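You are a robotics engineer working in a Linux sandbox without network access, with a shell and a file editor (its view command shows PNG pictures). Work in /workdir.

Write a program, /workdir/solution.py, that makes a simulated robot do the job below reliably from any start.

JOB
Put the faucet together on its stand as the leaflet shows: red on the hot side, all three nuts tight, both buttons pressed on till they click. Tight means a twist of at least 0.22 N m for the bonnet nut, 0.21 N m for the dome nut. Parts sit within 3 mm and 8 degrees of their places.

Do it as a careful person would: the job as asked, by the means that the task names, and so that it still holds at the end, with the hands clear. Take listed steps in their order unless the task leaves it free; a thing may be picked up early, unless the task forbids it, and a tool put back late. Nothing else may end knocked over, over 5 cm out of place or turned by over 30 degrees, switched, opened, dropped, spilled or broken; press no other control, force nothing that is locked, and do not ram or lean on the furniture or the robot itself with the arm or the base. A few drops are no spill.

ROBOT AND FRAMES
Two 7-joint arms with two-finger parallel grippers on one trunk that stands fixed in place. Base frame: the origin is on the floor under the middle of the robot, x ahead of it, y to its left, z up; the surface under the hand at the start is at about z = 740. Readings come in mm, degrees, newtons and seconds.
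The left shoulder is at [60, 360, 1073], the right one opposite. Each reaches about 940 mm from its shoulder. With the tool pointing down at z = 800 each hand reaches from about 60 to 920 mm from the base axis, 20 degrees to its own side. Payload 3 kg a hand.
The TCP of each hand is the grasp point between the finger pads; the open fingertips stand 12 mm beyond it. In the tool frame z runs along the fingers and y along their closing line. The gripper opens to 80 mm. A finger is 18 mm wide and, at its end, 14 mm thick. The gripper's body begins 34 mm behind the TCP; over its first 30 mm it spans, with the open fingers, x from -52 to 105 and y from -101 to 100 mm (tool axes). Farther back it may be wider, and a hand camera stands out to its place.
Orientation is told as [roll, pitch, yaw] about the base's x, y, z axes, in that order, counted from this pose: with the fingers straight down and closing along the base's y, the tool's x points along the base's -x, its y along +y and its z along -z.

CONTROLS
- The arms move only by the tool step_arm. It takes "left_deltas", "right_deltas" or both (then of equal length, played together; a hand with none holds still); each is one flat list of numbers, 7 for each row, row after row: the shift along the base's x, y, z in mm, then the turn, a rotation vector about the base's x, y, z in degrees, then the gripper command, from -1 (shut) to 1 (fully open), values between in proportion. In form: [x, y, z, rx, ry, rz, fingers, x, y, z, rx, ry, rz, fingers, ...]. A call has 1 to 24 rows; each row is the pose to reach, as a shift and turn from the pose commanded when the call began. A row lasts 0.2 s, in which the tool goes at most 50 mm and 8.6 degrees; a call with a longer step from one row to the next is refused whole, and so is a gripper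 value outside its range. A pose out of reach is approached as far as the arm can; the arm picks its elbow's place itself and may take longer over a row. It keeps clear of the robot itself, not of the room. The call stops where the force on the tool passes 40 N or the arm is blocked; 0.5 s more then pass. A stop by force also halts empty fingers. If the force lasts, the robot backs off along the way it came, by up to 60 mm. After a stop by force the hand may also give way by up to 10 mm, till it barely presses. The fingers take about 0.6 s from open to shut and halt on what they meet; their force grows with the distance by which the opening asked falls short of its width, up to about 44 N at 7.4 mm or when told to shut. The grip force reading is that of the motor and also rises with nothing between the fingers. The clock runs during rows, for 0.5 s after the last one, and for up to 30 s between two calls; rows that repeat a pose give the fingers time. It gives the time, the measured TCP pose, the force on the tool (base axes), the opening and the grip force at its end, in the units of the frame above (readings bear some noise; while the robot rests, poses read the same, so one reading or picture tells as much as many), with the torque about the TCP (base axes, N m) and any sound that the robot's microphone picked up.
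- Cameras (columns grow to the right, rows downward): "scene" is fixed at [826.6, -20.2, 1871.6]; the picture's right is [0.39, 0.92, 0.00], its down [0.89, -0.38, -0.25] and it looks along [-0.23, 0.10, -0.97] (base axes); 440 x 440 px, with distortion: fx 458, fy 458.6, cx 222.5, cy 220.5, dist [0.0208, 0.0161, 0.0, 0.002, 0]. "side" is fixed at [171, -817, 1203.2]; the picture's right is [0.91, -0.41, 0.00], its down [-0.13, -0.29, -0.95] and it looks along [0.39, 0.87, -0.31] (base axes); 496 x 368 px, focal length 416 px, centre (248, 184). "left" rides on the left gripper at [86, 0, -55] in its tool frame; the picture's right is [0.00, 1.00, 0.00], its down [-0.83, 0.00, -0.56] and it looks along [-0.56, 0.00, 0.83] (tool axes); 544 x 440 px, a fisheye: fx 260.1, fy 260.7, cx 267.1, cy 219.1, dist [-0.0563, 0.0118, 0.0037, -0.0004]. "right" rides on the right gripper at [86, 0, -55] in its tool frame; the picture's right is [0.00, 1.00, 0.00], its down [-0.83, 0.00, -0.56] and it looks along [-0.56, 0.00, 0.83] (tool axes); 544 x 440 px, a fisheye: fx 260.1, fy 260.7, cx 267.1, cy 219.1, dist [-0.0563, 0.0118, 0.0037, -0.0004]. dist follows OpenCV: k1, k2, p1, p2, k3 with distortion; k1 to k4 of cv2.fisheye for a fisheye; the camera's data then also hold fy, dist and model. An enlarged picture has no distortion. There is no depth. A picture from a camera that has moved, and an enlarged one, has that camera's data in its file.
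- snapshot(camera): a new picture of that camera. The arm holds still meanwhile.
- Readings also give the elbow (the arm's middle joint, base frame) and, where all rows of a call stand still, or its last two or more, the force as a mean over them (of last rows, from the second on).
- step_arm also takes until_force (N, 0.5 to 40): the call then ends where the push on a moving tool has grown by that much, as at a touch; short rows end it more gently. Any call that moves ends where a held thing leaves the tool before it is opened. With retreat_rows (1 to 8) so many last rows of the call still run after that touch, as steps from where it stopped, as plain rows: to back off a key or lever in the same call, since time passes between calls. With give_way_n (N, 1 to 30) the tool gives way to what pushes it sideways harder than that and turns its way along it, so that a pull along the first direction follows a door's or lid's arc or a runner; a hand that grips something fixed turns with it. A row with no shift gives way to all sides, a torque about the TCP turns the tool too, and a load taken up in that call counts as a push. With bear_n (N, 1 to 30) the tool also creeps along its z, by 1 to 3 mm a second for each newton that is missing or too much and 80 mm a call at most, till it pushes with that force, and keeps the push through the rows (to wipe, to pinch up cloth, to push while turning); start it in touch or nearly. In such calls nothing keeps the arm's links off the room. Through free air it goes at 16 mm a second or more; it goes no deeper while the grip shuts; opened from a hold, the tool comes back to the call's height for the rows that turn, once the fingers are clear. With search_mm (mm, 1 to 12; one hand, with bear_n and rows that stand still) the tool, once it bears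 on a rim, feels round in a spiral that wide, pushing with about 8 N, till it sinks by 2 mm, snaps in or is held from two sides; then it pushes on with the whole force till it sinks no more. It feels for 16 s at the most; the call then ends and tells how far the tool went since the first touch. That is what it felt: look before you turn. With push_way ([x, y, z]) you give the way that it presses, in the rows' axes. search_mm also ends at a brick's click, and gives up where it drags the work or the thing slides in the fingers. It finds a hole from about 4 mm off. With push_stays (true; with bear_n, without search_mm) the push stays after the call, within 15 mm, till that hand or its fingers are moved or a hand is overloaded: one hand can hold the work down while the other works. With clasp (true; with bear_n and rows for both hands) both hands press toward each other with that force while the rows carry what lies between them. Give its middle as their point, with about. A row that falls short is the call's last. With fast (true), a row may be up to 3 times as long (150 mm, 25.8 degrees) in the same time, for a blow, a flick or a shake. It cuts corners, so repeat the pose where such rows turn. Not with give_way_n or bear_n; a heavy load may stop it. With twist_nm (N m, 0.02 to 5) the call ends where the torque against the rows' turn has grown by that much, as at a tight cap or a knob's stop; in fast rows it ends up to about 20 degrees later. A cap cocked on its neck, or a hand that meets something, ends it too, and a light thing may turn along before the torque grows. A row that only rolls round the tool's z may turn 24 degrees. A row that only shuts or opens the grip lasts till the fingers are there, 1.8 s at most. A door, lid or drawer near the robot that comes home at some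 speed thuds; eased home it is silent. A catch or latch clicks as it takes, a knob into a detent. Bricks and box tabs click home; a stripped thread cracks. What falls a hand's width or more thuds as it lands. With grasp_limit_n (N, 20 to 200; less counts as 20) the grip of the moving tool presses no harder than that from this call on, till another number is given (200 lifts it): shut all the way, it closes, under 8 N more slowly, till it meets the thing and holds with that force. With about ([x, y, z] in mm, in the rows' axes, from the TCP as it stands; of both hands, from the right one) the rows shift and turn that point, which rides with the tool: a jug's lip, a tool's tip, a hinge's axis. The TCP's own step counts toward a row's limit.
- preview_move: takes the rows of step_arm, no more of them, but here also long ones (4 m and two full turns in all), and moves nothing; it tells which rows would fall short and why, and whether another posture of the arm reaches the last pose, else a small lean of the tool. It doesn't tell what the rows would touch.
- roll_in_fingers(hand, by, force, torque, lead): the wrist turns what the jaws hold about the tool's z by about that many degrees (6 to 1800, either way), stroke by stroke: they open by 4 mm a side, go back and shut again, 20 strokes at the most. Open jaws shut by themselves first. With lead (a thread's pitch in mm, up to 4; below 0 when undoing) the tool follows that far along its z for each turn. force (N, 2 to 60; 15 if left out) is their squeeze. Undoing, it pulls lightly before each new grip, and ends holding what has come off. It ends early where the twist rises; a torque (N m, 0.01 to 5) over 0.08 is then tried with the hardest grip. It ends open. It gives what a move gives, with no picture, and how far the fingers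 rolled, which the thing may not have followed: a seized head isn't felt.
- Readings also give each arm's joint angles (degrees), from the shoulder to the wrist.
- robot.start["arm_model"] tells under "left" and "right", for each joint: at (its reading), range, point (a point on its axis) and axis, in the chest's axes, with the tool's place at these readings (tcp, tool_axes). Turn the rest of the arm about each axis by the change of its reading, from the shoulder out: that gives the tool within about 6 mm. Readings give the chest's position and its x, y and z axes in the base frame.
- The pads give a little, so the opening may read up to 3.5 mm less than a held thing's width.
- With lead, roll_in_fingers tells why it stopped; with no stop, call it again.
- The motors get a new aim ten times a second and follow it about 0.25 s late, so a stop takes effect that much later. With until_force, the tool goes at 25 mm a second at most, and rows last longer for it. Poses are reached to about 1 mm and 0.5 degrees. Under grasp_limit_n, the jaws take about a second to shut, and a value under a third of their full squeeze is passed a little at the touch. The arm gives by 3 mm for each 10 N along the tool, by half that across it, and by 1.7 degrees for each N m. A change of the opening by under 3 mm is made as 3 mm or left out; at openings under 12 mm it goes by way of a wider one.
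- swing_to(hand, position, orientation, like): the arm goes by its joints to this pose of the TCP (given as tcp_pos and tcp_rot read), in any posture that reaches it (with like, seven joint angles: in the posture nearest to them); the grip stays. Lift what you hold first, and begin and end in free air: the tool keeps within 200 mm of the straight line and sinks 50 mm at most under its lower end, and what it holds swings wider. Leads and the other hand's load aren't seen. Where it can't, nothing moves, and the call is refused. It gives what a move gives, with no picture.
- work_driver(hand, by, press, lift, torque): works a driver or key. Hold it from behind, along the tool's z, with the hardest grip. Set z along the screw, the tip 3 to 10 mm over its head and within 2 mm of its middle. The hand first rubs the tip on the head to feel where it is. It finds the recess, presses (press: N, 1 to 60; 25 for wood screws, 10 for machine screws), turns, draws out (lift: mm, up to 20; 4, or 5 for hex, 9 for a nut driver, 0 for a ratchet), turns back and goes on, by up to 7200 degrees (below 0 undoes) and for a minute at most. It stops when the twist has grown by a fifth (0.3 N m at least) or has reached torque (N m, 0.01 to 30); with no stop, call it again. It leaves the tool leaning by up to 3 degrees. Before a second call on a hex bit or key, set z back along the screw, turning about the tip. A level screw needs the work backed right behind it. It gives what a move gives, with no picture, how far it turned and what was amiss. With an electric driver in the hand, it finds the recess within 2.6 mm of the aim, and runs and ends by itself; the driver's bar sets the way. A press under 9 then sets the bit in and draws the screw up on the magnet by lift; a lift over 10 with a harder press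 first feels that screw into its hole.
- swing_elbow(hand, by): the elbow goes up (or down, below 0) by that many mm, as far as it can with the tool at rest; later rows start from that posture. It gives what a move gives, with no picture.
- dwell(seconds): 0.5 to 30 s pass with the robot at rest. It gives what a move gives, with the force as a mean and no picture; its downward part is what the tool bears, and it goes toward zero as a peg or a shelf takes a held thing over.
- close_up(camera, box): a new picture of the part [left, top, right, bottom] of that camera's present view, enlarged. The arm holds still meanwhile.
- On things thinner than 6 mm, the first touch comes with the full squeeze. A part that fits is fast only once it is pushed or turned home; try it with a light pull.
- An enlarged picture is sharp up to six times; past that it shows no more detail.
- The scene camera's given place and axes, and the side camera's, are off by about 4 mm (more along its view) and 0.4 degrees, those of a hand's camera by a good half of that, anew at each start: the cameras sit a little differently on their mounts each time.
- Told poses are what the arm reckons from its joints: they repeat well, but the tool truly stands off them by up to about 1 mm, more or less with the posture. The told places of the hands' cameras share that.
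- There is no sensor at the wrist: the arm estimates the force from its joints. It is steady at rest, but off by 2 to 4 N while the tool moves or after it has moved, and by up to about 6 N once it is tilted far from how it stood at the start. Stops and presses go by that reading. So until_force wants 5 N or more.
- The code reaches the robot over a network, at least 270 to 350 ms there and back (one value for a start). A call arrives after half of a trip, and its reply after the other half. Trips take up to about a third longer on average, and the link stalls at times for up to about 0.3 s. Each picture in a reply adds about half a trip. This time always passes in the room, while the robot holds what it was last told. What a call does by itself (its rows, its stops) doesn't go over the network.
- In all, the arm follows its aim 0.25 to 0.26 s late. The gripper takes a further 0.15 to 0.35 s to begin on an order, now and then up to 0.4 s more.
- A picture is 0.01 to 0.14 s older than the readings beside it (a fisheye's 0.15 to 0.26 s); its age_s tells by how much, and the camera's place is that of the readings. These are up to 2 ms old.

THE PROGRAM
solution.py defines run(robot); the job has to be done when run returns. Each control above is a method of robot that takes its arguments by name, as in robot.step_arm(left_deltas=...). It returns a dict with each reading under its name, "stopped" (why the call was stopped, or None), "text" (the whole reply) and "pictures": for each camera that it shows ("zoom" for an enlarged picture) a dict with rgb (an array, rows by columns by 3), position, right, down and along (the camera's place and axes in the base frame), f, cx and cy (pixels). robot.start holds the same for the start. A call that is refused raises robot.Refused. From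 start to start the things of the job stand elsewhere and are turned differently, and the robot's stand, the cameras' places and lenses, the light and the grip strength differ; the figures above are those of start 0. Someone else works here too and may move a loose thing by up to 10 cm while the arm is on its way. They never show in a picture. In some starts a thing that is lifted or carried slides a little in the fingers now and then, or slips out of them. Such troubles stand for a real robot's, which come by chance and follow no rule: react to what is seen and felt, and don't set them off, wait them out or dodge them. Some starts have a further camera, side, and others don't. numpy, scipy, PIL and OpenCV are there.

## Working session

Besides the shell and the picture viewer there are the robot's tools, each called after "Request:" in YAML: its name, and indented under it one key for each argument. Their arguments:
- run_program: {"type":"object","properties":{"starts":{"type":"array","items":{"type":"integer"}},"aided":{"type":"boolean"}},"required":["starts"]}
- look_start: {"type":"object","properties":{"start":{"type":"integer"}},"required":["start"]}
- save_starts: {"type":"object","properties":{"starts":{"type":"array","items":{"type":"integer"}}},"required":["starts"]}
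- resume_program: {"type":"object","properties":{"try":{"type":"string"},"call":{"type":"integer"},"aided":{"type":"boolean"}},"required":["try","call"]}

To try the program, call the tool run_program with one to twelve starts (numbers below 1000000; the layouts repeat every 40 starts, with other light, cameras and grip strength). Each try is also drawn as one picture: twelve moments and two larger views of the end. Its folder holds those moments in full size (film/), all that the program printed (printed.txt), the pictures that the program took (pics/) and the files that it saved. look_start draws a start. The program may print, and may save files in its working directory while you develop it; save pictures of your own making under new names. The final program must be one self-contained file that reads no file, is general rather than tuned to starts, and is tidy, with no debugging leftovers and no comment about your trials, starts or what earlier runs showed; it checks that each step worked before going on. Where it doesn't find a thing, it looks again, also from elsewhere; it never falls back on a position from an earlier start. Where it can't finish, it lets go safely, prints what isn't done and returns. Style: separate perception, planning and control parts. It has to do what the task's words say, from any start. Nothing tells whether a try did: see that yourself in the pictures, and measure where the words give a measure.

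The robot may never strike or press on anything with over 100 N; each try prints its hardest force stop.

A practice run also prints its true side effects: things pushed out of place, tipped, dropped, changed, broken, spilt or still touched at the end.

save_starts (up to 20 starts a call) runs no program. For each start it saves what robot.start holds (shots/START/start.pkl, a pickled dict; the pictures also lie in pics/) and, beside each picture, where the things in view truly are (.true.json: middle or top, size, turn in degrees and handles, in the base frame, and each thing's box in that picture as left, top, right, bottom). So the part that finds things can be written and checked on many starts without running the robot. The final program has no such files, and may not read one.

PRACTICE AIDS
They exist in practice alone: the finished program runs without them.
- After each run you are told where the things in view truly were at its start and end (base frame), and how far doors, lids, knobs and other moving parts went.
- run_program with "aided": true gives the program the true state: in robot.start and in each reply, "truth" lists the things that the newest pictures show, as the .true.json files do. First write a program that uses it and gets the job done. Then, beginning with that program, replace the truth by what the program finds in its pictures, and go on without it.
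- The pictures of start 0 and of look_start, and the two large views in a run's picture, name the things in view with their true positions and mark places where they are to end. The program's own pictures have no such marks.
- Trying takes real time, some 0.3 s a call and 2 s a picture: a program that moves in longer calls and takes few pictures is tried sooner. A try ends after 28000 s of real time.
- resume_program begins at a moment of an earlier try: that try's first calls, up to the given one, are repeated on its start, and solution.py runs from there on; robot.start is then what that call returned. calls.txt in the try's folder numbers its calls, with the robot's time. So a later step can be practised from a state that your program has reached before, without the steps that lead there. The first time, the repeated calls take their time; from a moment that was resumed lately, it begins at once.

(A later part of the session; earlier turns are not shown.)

```bash
cd /workdir/dev; wc -l p*.py harness.py; ls
```

```text
   175 p1_geometry.py
   249 p2_shapes.py
   608 p3_perception.py
   562 p4_planning.py
   255 p5_control.py
   505 p6_job.py
    11 pics.py
    96 harness.py
  2461 total
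base0.py
base1.py
build.py
cal.pkl
data.py
drops.py
e1.py
e2.py
e3.py
e4.py
e5.py
e50.py
e51.py
e52.py
e53.py
e54.py
e55.py
e56.py
e57.py
e58.py
e59.py
e6.py
e60.py
e61.py
e62.py
e63.py
e64.py
e65.py
e66.py
e67.py
e68.py
ed.py
fit0.py
fk.py
harness.py
joints.sh
lib.py
meas.py
mkscenes.py
off.py
p1_geometry.py
p2_shapes.py
p3_perception.py
p4_planning.py
p5_control.py
p6_job.py
pics.py
rep.sh
rv.py
scenes.pkl
slides.py
smoke.py
stands.txt
summ.sh
t1.py
t10.py
t11.py
t12.py
t13.py
t14.py
t15.py
t16.py
t17.py
t2.py
t20.py
t21.py
t22.py
t23.py
t3.py
t30.py
t31.py
t32.py
t33.py
t34.py
t35.py
t36.py
t37.py
t38.py
t39.py
t4.py
t44.py
t45.py
t46.py
t47.py
t48.py
t49.py
t5.py
t50.py
t51.py
t52.py
t53.py
t6.py
t7.py
t8.py
t9.py
viz.py
x1.py
x2.py
x3.py
x40.py
x41.py
x42.py
x43.py
x44.py
x45.py
xdrop.py
xfull.py
```

```bash
cd /workdir/dev; cat p3_perception.py
```

```text
# ====================================================================== perception

LEAN_MARGIN = 0.04, 0.12
EDGE_CONTRAST = 1.6     # grey levels a pixel: weaker slopes are grain


class Camera:
    """What has been learned about a hand's camera."""

    def __init__(self):
        self.mount = frame()                        # its true place in the frame that it is told to have
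        self.table_colour = np.full(3, 128.0)


def pose_of_picture(picture):
    return frame(picture['position'], np.stack([picture[key] for key in ('right', 'down', 'along')], 1))


class View:
    """An enlarged picture (so without distortion), with the hand that took it."""

    def __init__(self, picture, camera, hand=None):
        self.rgb = picture['rgb'].astype(np.float32)
        self.told = pose_of_picture(picture)
        self.focal, self.centre = picture['f'], np.array([picture['cx'], picture['cy']])
        self.camera, self.hand = camera, hand
        self.size = np.array(self.rgb.shape[1::-1])

    @property
    def pose(self):
        return self.told @ self.camera.mount

    @property
    def eye(self):
        return self.pose[:3, 3]

    @cached_property
    def smooth(self):
        return cv2.GaussianBlur(self.rgb, (0, 0), 0.9)

    @cached_property
    def slopes(self):
        soft = cv2.GaussianBlur(self.rgb, (0, 0), 1.5)
        return [cv2.Sobel(soft, -1, dx, 1 - dx, scale=1 / 8) for dx in (1, 0)]

    @cached_property
    def colours(self):
        """How much each pixel is of each colour, judged against the green table."""
        r, g, b = np.log((cv2.GaussianBlur(self.rgb, (0, 0), 1.2) + 8) / (self.camera.table_colour + 8)).T
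        warm, cool, light = (r - g).T, (b - g).T, np.maximum(np.maximum(r, g), b).T
        red = ramp(warm + 0.8 * np.minimum(cool, 0), 0.3, 0.55)
        blue = ramp(cool - warm, 0.25, 0.5)
        brass = ramp(-cool, 0.17, 0.33) * (1 - red)
        black = ramp(-light, 0.7, 1.0) * (1 - brass) * (1 - red) * (1 - blue)
        plain = np.clip(1 - red - blue - brass - black, 0, 1)
        grey = ramp(warm + 0.3 * cool, 0.0, 0.13) * plain
        maps = dict(red=red, blue=blue, brass=brass, black=black,
                    pale=np.maximum(grey, ramp(light, 0.15, 0.5) * plain),
                    white=grey * ramp(light, -0.1, 0.15), dark=grey * ramp(-light, 0.05, 0.25) + black,
                    green=plain - grey)
        return {name: np.ascontiguousarray(value, np.float32) for name, value in maps.items()}

    def project(self, points):
        """The pixels of points of the base frame, and the size of a pixel there."""
        local = carry(inverse(self.pose), points)
        depth = np.maximum(local[..., 2:], 1e-3)
        return self.centre + self.focal * local[..., :2] / depth, depth[..., 0] / self.focal

    def margin(self, pixels):
        return np.minimum(pixels, self.size - 1 - pixels).min(-1)

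    def shows(self, point, margin=10):
        return self.margin(self.project(point)[0]) > margin

    def hidden(self, points, screens, owner=None):
        """Which of the points lie behind one of the screens, the thing that they belong to, or the hand."""
        steps = np.geomspace(0.8, 130, 36)[None, :, None]
        rays = points[:, None] + steps * unit(self.eye - points)[:, None]
        blocked = np.zeros(len(points), bool)
        for thing in screens:
            blocked |= (thing.distance(rays) < 0.05 * steps[..., 0] - 0.5).any(1)
        if owner is not None:
            blocked |= (owner.distance(rays) < -0.25).any(1)
        if self.hand is not None:
            lengths = np.minimum(np.arange(50, 140, 2.5), np.linalg.norm(points - self.eye, axis=1)[:, None] - 0.8)
            local = carry(inverse(self.hand.pose), self.eye + lengths[..., None] * unit(points - self.eye)[:, None])
            blocked |= np.min([solid.distance(local) for solid in self.hand.shape.solids[:7]], axis=(0, 2)) < 0.5
        return blocked


def sample(image, pixels):
    pixels = np.clip(pixels, -1e4, 1e4).astype(np.float32)
    return cv2.remap(image, pixels[..., 0], pixels[..., 1], cv2.INTER_LINEAR, borderMode=cv2.BORDER_REPLICATE)


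class Trace:
    """The visible edges of a thing, as they should lie in one view."""

    def __init__(self, view, thing, screens=()):
        self.view = view
        points, tangents = thing.shape.outline(carry(inverse(thing.pose), view.eye))
        seen = view.margin(view.project(carry(thing.pose, points))[0]) > 4
        seen[seen] = ~view.hidden(carry(thing.pose, points[seen]), screens, thing)
        self.own, self.tangents = points[seen], tangents[seen]
        self.place(thing.pose)

    def place(self, pose):
        self.points = carry(pose, self.own)
        self.pixels, self.scale = self.view.project(self.points)
        self.along = unit(self.view.project(self.points + 0.1 * self.tangents @ pose[:3, :3].T)[0] - self.pixels)
        self.normals = np.stack([-self.along[:, 1], self.along[:, 0]], 1)
        # How far each edge moves across itself in the picture (in mm at its depth) as its point moves.
        camera = self.view.pose[:3, :3]
        slant = np.sum(self.normals * (self.pixels - self.view.centre), 1) / self.view.focal
        self.pull = np.column_stack([self.normals, -slant]) @ camera.T

    def measure(self, reach):
        """How far (mm) across each edge the picture's own edge lies, and whether there is one."""
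        span = max(2.0, reach / np.median(self.scale))
        steps = np.arange(-np.ceil(span) - 1.5, np.ceil(span) + 1.6, 0.5)
        across = self.pixels[:, None] + self.normals[:, None] * steps[None, :, None]
        profile = sum(sample(self.view.smooth, across + k * self.along[:, None]) for k in (-2, -1, 0, 1, 2)) / 5
        slope = np.linalg.norm(profile[:, 2:] - profile[:, :-2], axis=2) / np.sqrt(3)
        before, middle, after = slope[:, :-2], slope[:, 1:-1], slope[:, 2:]
        steps = steps[2:-2]
        peaks = np.sqrt(middle) * (middle >= np.maximum(before, after)) * np.exp(-0.5 * (steps / span) ** 2)
        pick = np.arange(len(peaks)), peaks.argmax(1)
        bend = np.minimum(before[pick] - 2 * middle[pick] + after[pick], -1e-6)
        offset = steps[pick[1]] + 0.25 * (before[pick] - after[pick]) / bend
        return offset * self.scale, (peaks[pick] > 0) & (middle[pick] > EDGE_CONTRAST)

    def agreement(self):
        """For each point, how well an edge of the picture lies on it: 0 to 1."""
        offset, found = self.measure(0.8)
        return found * np.exp(-0.5 * (offset / np.maximum(0.35, 0.6 * self.scale)) ** 2)

    def support(self, shifts):
        """The summed strength of the picture's edges under the trace, for each shift of the thing."""
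        pixels = self.view.project(self.points + shifts[:, None])[0]
        slope = sum(sample(image, pixels) * self.normals[:, k, None] for k, image in enumerate(self.view.slopes))
        return np.tanh(np.linalg.norm(slope, axis=2) / 8).sum(1)


def traces_of(thing, views, screens=()):
    return [trace for trace in (Trace(view, thing, screens) for view in views) if len(trace.own) >= 8]


def small_move(change):
    return frame(change[:3], turn(change[3:]))


def levers(pull, arms, axes):
    return np.hstack([pull @ axes, np.radians(np.cross(arms, pull)) @ axes])


def fit(thing, views, slack, screens=(), reach=2.5, pivot=None, camera=None):
    """The thing moved till its edges lie on the pictures' edges; its score tells how well they do.

    slack is how far it may plausibly be off: three shifts and three turns in the pivot's frame.
    Given a camera (the one that took the views), its mount is fitted along with the thing.
    """
    slack = np.maximum(np.concatenate([slack, [2.5, 2.5, 2.5, 0.3, 0.3, 0.3] if camera else []]), 1e-3)
    change, result = np.zeros(len(slack)), Thing(thing.shape, thing.pose)
    pivot = frame(thing.position) if pivot is None else pivot
    traces = traces_of(result, views, screens)
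    for round_, now in enumerate(np.geomspace(reach, 0.5, 8)):
        if round_ == 4:
            traces = traces_of(result, views, screens)
        if not traces:
            return result
        rows, misses, weights, tolerances = [], [], [], []
        for trace in traces:
            offset, found = trace.measure(now)
            row = levers(trace.pull, trace.points - pivot[:3, 3], pivot[:3, :3])
            if camera:
                row = np.hstack([row, -levers(trace.pull, trace.points - trace.view.eye, trace.view.pose[:3, :3])])
            rows.append(row)
            misses.append(offset)
            weights.append(found * min(1.0, 30 / len(offset)) / (0.06 + 0.3 * trace.scale) ** 2)
            tolerances.append(np.maximum(now / 3, 0.4 * trace.scale))
        rows, misses, weights, tolerances = map(np.concatenate, (rows, misses, weights, tolerances))
        step = np.zeros(len(slack))
        for _ in range(6):
            trust = weights / (1 + ((misses - rows @ step) / tolerances) ** 2)
            step = np.linalg.solve(rows.T @ (rows * trust[:, None]) + np.diag(slack ** -2.0),
                                   rows.T @ (trust * misses) - change / slack ** 2)
        change += step
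        result.pose = pivot @ small_move(change[:6]) @ inverse(pivot) @ thing.pose
        if camera:
            camera.mount = small_move(change[6:])
        for trace in traces:
            trace.place(result.pose)
    agreement = np.concatenate([trace.agreement() for trace in traces])
    result.score = agreement.sum() / max(len(agreement), 30)
    return result


def confirms(view, thing, screens=()):
    """The share of a thing's edges that a view bears out; 1 if it shows too few of them to tell."""
    trace = Trace(view, thing, screens)
    return trace.agreement().mean() if len(trace.own) >= 25 else 1.0


def slide_onto_edges(thing, views, shifts, screens=()):
    """The thing at that one of the shifts where the most edges lie under its own."""
    traces = traces_of(thing, views, screens)
    if not traces:
        return Thing(thing.shape, thing.pose)
    support = sum(trace.support(shifts) for trace in traces) / max(30, sum(len(trace.own) for trace in traces))
    return Thing(thing.shape, shifted(thing.pose, shifts[support.argmax()]), support.max())


def grid(first, second, span, spacing):
    """Shifts that fill a square along two directions."""
    ticks = np.arange(-span, span + 1e-6, spacing)
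    return (ticks[:, None, None] * first + ticks[None, :, None] * second).reshape(-1, 3)


def paint_score(thing, views, screens=()):
    """How well the colours in the views suit the thing: about 1 at best."""
    total = 0.0
    for colour, weight, points in thing.shape.paint:
        points = carry(thing.pose, points[::len(points) // 80 + 1])
        values = []
        for view in views:
            pixels = view.project(points)[0]
            seen = (view.margin(pixels) > 1) & ~view.hidden(points, screens)
            values.append(sample(view.colours[colour], pixels[None])[0][seen])
        values = np.concatenate(values)
        total += weight * (values.mean() if len(values) else 0.0)
    return total


def centred(shape, pose):
    """The pose, shifted so that the shape's middle lies over the origin."""
    return shifted(pose, -carry(pose, shape.middle) * (X + Y))


class Mosaic:
    """The views' colours, laid out on level planes as if seen from straight above."""

    low, high, spacing = np.array([180.0, -760.0]), np.array([1060.0, 760.0]), 2.5

    def __init__(self, views):
        self.views = views
        ticks = [np.arange(a, b, self.spacing) for a, b in zip(self.low, self.high)]
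        self.cells = np.stack(np.meshgrid(*ticks, [0.0], indexing='ij'), -1)[:, :, 0]
        self.planes = {}

    def layer(self, colour, z):
        z = 8 * round(z / 8)
        if z not in self.planes:
            cells, looks = self.cells + Z * z, []
            for view in self.views:
                pixels = view.project(cells)[0].astype(np.float32)
                weight = ramp(view.margin(pixels), 0, 15) * unit(view.eye - cells)[..., 2] ** 10
                looks.append((view, pixels, weight.astype(np.float32)))
            self.planes[z] = looks
        looks = self.planes[z]
        return sum(sample(view.colours[colour], pixels) * weight for view, pixels, weight in looks) / \
            np.maximum(sum(weight for _, _, weight in looks), 1e-6)

    @cached_property
    def table(self):
        """The cells that lie well inside the table's edges."""
        green = cv2.morphologyEx((self.layer('green', TABLE_Z) > 0.4).astype(np.uint8), cv2.MORPH_OPEN, np.ones((9, 9)))
        if not green.any():
            return green == 0
        return cv2.erode(cv2.fillConvexPoly(green, cv2.convexHull(cv2.findNonZero(green)), 1), np.ones((21, 21))) > 0

    def candidates(self, shape, count, known=(), floor=TABLE_Z):
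        """The poses on a level floor, clear of known things, at which the colours suit the shape best."""
        best = np.full(self.cells.shape[:2], -np.inf)
        chosen, poses = np.zeros(best.shape, int), []
        height = carry(shape.rests[0], shape.middle)[2]
        layers = {colour: self.layer(colour, floor + height) for colour in {entry[0] for entry in shape.paint}}
        for rest in shape.rests:
            for yaw in [0] if shape.round else np.arange(0, shape.period, 5):
                pose = frame(rotation=turn(Z * yaw)) @ centred(shape, rest)
                score = sum(cv2.filter2D(layer, -1, self.kernel(shape, pose, colour), borderType=cv2.BORDER_CONSTANT)
                            for colour, layer in layers.items())
                chosen[score > best] = len(poses)
                best = np.maximum(best, score)
                poses.append(pose)
        best[~self.table] = -np.inf
        if floor > TABLE_Z and not shape.leans:     # it needs something to lie on
            best[self.footprints(known, floor - 3) == 0] = -np.inf
        best -= 0.5 * self.footprints(known, floor)
        found = []
        for _ in range(count):
            cell = np.unravel_index(best.argmax(), best.shape)
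            if best[cell] < 0.15:
                break
            found.append(Thing(shape, shifted(poses[chosen[cell]], self.cells[cell] + Z * floor), best[cell]))
            best[np.linalg.norm(self.cells - self.cells[cell], axis=2) < min(shape.radius + 4, 30)] = -np.inf
        return found

    def footprints(self, things, floor):
        """The cells over which one of the things stands higher than a floor."""
        taken = np.zeros(self.cells.shape[:2], np.uint8)
        for thing in things:
            for solid in thing.shape.solids:
                skin = carry(thing.pose, solid.skin(thing.shape.spacing))
                cells = np.rint((skin[skin[:, 2] > floor + 1, :2] - self.low) / self.spacing).astype(np.int32)
                if len(cells):
                    cv2.fillConvexPoly(taken, cv2.convexHull(cells[:, ::-1].copy()), 1)
        return taken

    def kernel(self, shape, pose, colour):
        entries = [(weight, np.rint(carry(pose, points)[:, :2] / self.spacing).astype(int))
< truncated lines 311-336 >
...""
    return Thing(shape, frame((*place[:2], TABLE_Z), turn(Z * yaw)) @ centred(shape, shape.rests[0]))


def at_rest(thing):
    """How a thing will lie once it is let go on the table: a list of one, or of none if that can't be told."""
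    part, tilt = thing.shape.part, tilt_of(thing.pose)
    if part.round:
        forms = (part, ON_ITS_SIDE[part], part if part in EITHER_WAY_UP else UPSIDE_DOWN.get(part))
        form = forms[round(tilt / 90)]
        known = form in looks_of(part) and abs(wrap(tilt, 90)) < 18
        return [laid(form, carry(thing.pose, form.middle * Z), heading(thing.pose[:, 2]) + 90)] if known else []
    ups = [thing.pose[:3, :3] @ rest[2, :3] for rest in part.rests]
    return [rested(about_middle(thing, turn_between(up, Z))) for up in ups if up[2] > 0.95]


def variants(guess):
    """The turns and leans that the colours alone can't tell from a guess."""
    shape = guess.shape
    if shape.round:
        return [about_middle(guess, turn(Z * shape.period * k / 3)) for k in range(3 if shape.period else 1)]
    yaws = (0, -3, 3) if shape is SPOUT or shape.period < 360 else (0, -3, 3, 180, 177, 183)
    if shape.part.round and not shape.leans:
        yaws = range(0, 360, 12)
    things = [about_middle(guess, turn(Z * yaw)) for yaw in yaws]
    if shape is PLATE:
        leans = [X * a for a in (-8, 8)] + [Y * a for a in (-20, -10, 10, 20)]
        things += [rested(about_middle(thing, turn(thing.pose[:3, :3] @ lean))) for thing in things for lean in leans]
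    if shape is SPOUT:
        things += [rested(about_middle(thing, turn(np.cross(thing.pose[:3, 0], Z) * a)))
                   for thing in things for a in (-9, 9)]
    return things


def refit(thing, views, screens=(), reach=2.5):
    """A lying thing fitted to the views; its score is the product of its edges' and its colours'.

    A long one counts as lying flat unless it clearly leans: chrome looks thinner than it is, and so farther.
    """
    shape = thing.shape
    close = sum(np.linalg.norm(view.eye - thing.middle) < 250 for view in views)
    level = [4, 4, 1.0 * (close > 1 and shape is not SPOUT), 0, 0, 6 if shape.period else 0]
    fits = [fit(flat, views, level, screens, reach) for flat in (at_rest(thing) if shape.leans else [thing])]
    if shape.leans:
        leaning = fit(thing, views, [4, 4, 3, 5, 5, 6], screens, reach)
        if leaning.skin[:, 2].min() < TABLE_Z - 1.5:
            leaning = fit(rested(leaning), views, level, screens, reach)
        if not fits or leaning.score > fits[0].score + LEAN_MARGIN[shape is SPOUT]:
            fits = [leaning]
    if shape.paint:
        fits[0].score *= ramp(paint_score(fits[0], views, screens), 0.0, 0.45)
    return fits[0]


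def settle(guesses, views, screens=(), spread=6):
    """The best fit that lies near one of the guesses."""
    slid = [slide_onto_edges(guess, views, grid(X, Y, spread, 1.2), screens) for guess in guesses]
    slid.sort(key=lambda thing: -thing.score)
    return max((refit(thing, views, screens) for thing in slid[:4]), key=lambda thing: thing.score)


def relocate(thing, views, screens, doubtful):
    """A lying part fitted anew to close views; if it is doubtful, also as it would look had it fallen otherwise."""
    if thing.shape is ROD:
        return fit(thing, views, [1.5, 1.5, 0, 2, 2, 0], screens, reach=4)
    fits = [refit(thing, views, screens), settle(variants(thing), views, screens, 4)]
    fits += [settle(variants(laid(shape, thing.middle)), views, screens)
             for shape in looks_of(thing.shape.part) if doubtful and shape is not thing.shape]
    return max(fits, key=lambda other: other.score - 0.06 * (other.pose[:3, 2] @ thing.pose[:3, 2] < 0.8))


def refit_held(thing, tool, view, screens):
    """A held part fitted to a view, after it may have slid between the pads.

    A round one is taken to slide only straight down: one view tells too little of its distance and its tilt.
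    """
    closing = tool[:3, 1]
    down = unit(closing * closing[2] - Z)
    pivot = frame(tool[:3, 3], np.stack([np.cross(closing, down), closing, down], 1))
    is_round = thing.shape.part.round
    probe = Thing(ROD_KNOB if thing.shape.part is ROD else thing.shape, thing.pose)
    across = np.arange(-60, 60.1, 1.5) if thing.shape in (GASKET, PLATE) else np.zeros(1)
    shifts = (across[:, None, None] * pivot[:3, 0] + np.arange(-6, 15, 0.75)[:, None] * down).reshape(-1, 3)
    fits = [fit(guess, [view], [0.1, 0.5, 1.5, 0, 0, 0], screens, pivot=pivot)
            for guess in (probe, slide_onto_edges(probe, [view], shifts, screens))]
    if not is_round:
        fits = [fit(guess, [view], [2, 0.3, 2, 0.5, 4, 0.5], screens, pivot=pivot) for guess in fits]
    best = fits[int(fits[1].score > fits[0].score + 0.12)]
    pose = shifted(thing.pose, down * (down @ (best.position - thing.position))) if is_round else best.pose
    return Thing(thing.shape, pose, best.score)


def shows_seat(view, mouth):
    """Whether a valve holds a seat: then its mouth looks black, else brass or brown."""
    return sample(view.colours['black'], view.project(carry(mouth, band(1, 9, 0)))[0][None]).mean() > 0.4


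def find_offered(thing, hand, view):
    """A part in the other hand, between whose pads it may have sagged or slid."""
    sagged = [Thing(thing.shape, hand.pose @ frame(rotation=turn(Y * angle)) @ inverse(hand.pose) @ thing.pose)
              for angle in range(-16, 17, 4)]
    shifts = grid(hand.pose[:3, 0], hand.pose[:3, 2], 15, 1.25)
    slid = sorted((slide_onto_edges(guess, [view], shifts, [hand]) for guess in sagged), key=lambda guess: -guess.score)
    return max((fit(guess, [view], [2, 1, 2, 2, 2, 2], [hand], pivot=hand.pose) for guess in slid[:4]),
               key=lambda guess: guess.score)


def find_tip(rod, tool, view, screens):
    """The held rod, turned about the fingers till its tip lies where the view shows its edges to end."""
    tip, past = (Trace(view, Thing(shape, rod.pose), screens) for shape in (ROD_TIP, PAST_ROD_TIP))
    if len(tip.own) < 18 or not len(past.own):
        return rod
    shifts = grid(np.cross(tool[:3, 1], rod.pose[:3, 2]), tool[:3, 1] / 3, 10, 0.33)
    support = tip.support(shifts) / len(tip.own) - 0.5 * past.support(shifts) / len(past.own)
    shift = shifts[np.argmax(support - 0.015 * np.linalg.norm(shifts, axis=1))]
    swing = turn_between(rod.position - tool[:3, 3], rod.position + shift - tool[:3, 3])
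    return Thing(rod.shape, frame(tool[:3, 3], swing) @ frame(-tool[:3, 3]) @ rod.pose, rod.score)


def overlap(a, b):
    return max(np.mean(b.distance(a.skin) < -1), np.mean(a.distance(b.skin) < -1)) > 0.15


def supported(thing, others):
    """Whether a thing lies on the table or touches one of the others."""
    skin = thing.skin
    gap = min(other.distance(skin).min() for other in others)
    return gap < 5 or skin[:, 2].max() < TABLE_Z + 45


def paint_scores(thing, shifts, turns, views):
    """How well the views' colours suit a thing after each of many shifts and turns about its middle."""
    scores = np.zeros(len(shifts))
    for colour, weight, points in thing.shape.paint:
        arms = carry(thing.pose, points[::len(points) // 45 + 1]) - thing.middle
        points = thing.middle + shifts[:, None] + arms @ turns.transpose(0, 2, 1)
        pixels = [view.project(points)[0] for view in views]
        seen = np.array([view.margin(spots) > 1 for view, spots in zip(views, pixels)])
        values = np.array([sample(view.colours[colour], spots) for view, spots in zip(views, pixels)])
        scores += weight * (values * seen).sum((0, 2)) / np.maximum(seen.sum((0, 2)), 1.5 * len(arms))
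        scores -= np.maximum(TABLE_Z - points[..., 2].min(1), 0) / 50 * (weight > 0)
    return scores


def drift_onto_colours(guess, views):
    """A long thing, shifted and turned till its colours agree best with those of the views.

    Many turns and slopes try their luck by random steps; the worse ones drop out as the steps get shorter.
    """
    random = np.random.default_rng(0)
    turns = np.array([turn(Z * yaw) @ turn(guess.pose[:3, 0] * slope) for yaw in range(0, 360, 15) for slope in (-28, 0, 28)])
    shifts = np.zeros((len(turns), 3))
    for spread, count in zip(np.geomspace(13, 1.5, 16), np.geomspace(72, 3, 16).astype(int)):
        steps = random.normal(0, spread, (2, 1200 // count, len(turns), 3))
        steps[:, 0] = 0
        shifts, turns = shifts + steps[0], turn(steps[1].reshape(-1, 3)).reshape(-1, *turns.shape) @ turns
        scores = paint_scores(guess, shifts.reshape(-1, 3), turns.reshape(-1, 3, 3), views).reshape(len(shifts), -1)
        lines = np.argsort(-scores.max(0))[:count]
        shifts, turns = (array[scores.argmax(0)[lines], lines] for array in (shifts, turns))
    return Thing(guess.shape, shifted(about_middle(guess, turns[0]).pose, shifts[0]))


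def slanting_fits(shape, mosaic, known):
    """Fits of a long thing that may lie anyhow on or against others."""
    fits = []
    for height in (10, 35, 60, 85):
        for guess in mosaic.candidates(shape, 2, known, TABLE_Z + height):
            views = facing(mosaic.views, guess, 6)
            if len(views) > 1:
                thing = drift_onto_colours(guess, views)
                turned = [thing] + [about_middle(thing, turn(thing.pose[:3, 2] * 180))] * (shape in (GASKET, PLATE))
                fits += [refit(fit(other, views, [6, 6, 6, 8, 8, 6], known, 6), views, known) for other in turned]
    return [thing for thing in fits if supported(thing, known)]


def level_fits(shape, count, mosaic, known, floor):
    """Fits of a thing at so many of its likeliest places on a floor."""
    guesses = [(guess, facing(mosaic.views, guess)) for guess in mosaic.candidates(shape, count, known, floor)]
    return [settle(variants(guess), views, known) for guess, views in guesses if views]


def best_fits(fits, wanted, known, least):
    """As many of the fits as are wanted of each part, if they are good and clear of known things."""
    found = []
    for thing in sorted(fits, key=lambda thing: -thing.score):
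        part = thing.shape.part
        if thing.score > least and sum(other.shape.part is part for other in found) < wanted[part] \
                and not any(overlap(thing, other) for other in [*known, *found]):
            found.append(thing)
    return found


def recognise(wanted, mosaic, known, least=0.3, floor=TABLE_Z, tumbled=False):
    """The wanted parts (with their numbers) as far as the mosaic's views show them on a floor."""
    shapes = [shape for part in wanted for shape in looks_of(part) if tumbled or not shape.tumbled_from]
    fits = [thing for shape in shapes for thing in level_fits(shape, wanted[shape.part] + 3, mosaic, known, floor)]
    return best_fits(fits, wanted, known, least)


def recognise_strays(wanted, mosaic, known):
    """The wanted parts, also where they have fallen onto known things or lean on them."""
    flat = [thing for thing in known if thing.shape in (STAND, HOLDER, RACK, GASKET, PLATE)]
    floors = {round(carry(thing.pose, thing.shape.solids[0].high)[2]) for thing in flat}
    fits = []
    for shape in [shape for part in wanted for shape in looks_of(part)]:
        fits += level_fits(shape, wanted[shape.part] + 3, mosaic, known, TABLE_Z)
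        if shape.leans:
            fits += slanting_fits(shape, mosaic, known)
        else:
            fits += [thing for floor in floors for thing in level_fits(shape, 2, mosaic, known, floor)]
    return best_fits(fits, wanted, known, 0.3)


class Scene:
    """What is known to be on the table."""

    def __init__(self):
        self.stand = {}         # its pose as each hand sees it
        self.furniture = []     # the leaflet, the rack and the rod's holder
        self.loose = []         # the parts that lie about
        self.built = []         # the parts on the stand, in its frame
        self.upset = False      # whether a part has been lost, so that it or others may have fallen over

    def things(self, side, without=None, built=None):
        """All things but one, as a hand sees them, with all or so many of the parts on the stand."""
        stand = self.stand[side]
        faucet = [Thing(STAND, stand)] + [Thing(part.shape, stand @ part.pose) for part in self.built[:built]]
        return [thing for thing in faucet + self.furniture + self.loose if thing is not without]

    def around(self, side, thing, span=150):
        """The other things that may hide one."""
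        return [other for other in self.things(side, thing) if other.distance(thing.middle) < span]

    def lying(self, part):
        return [thing for thing in self.loose if thing.shape.part is part]

    def missing(self):
        """The parts whose places aren't known, with their numbers."""
        known = [thing.shape.part for thing in self.loose + self.built]
        return {shape: number - known.count(shape) for shape, number in LOOSE_PARTS.items()
                if number > known.count(shape)}

    def take_stock(self, side, mosaic):
        """Forget the parts that the mosaic's views don't bear out; find the furniture and the unknown parts."""
        self.upset = bool(self.loose or self.built)
        self.loose = [thing for thing in self.loose if thing.shape is ROD
                      or refit(thing, facing(mosaic.views, thing), self.around(side, thing)).score > 0.38]
        if GASKET in self.missing():
            self.loose += recognise({GASKET: 1}, mosaic, self.things(side), floor=TABLE_Z + RACK.height)
        have = [thing.shape for thing in self.furniture]
        self.furniture += recognise({shape: 1 for shape in (LEAFLET, RACK, HOLDER) if shape not in have},
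                                    mosaic, self.things(side))
        self.loose += recognise(self.missing(), mosaic, self.things(side), 0.45 if self.upset else 0.3, tumbled=self.upset)

    def expect_rod(self):
        """The thin rod doesn't show from afar while it stands in its holder."""
        if ROD in self.missing():
            self.loose += [Thing(ROD, holder.pose @ frame(ROD_SOCKET)) for holder in self.furniture
                           if holder.shape is HOLDER]

    def review(self, side, view):
        """Forget the parts that a view shows to be gone, and look in it for the missing ones."""
        count = len(self.loose)
        for thing in [thing for thing in self.loose if thing.shape is not ROD]:
            others = self.around(side, thing)
            spots = carry(thing.pose, thing.shape.paint[0][2][::7])
            if view.shows(spots, 15).all() and view.hidden(spots, others).mean() < 0.2:
                if refit(thing, [view], others).score < 0.2 and settle([thing], [view], others).score < 0.25:
                    self.loose.remove(thing)
        if len(self.loose) < count:
            self.loose += recognise(self.missing(), Mosaic([view]), self.things(side), 0.45, tumbled=self.upset)
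```

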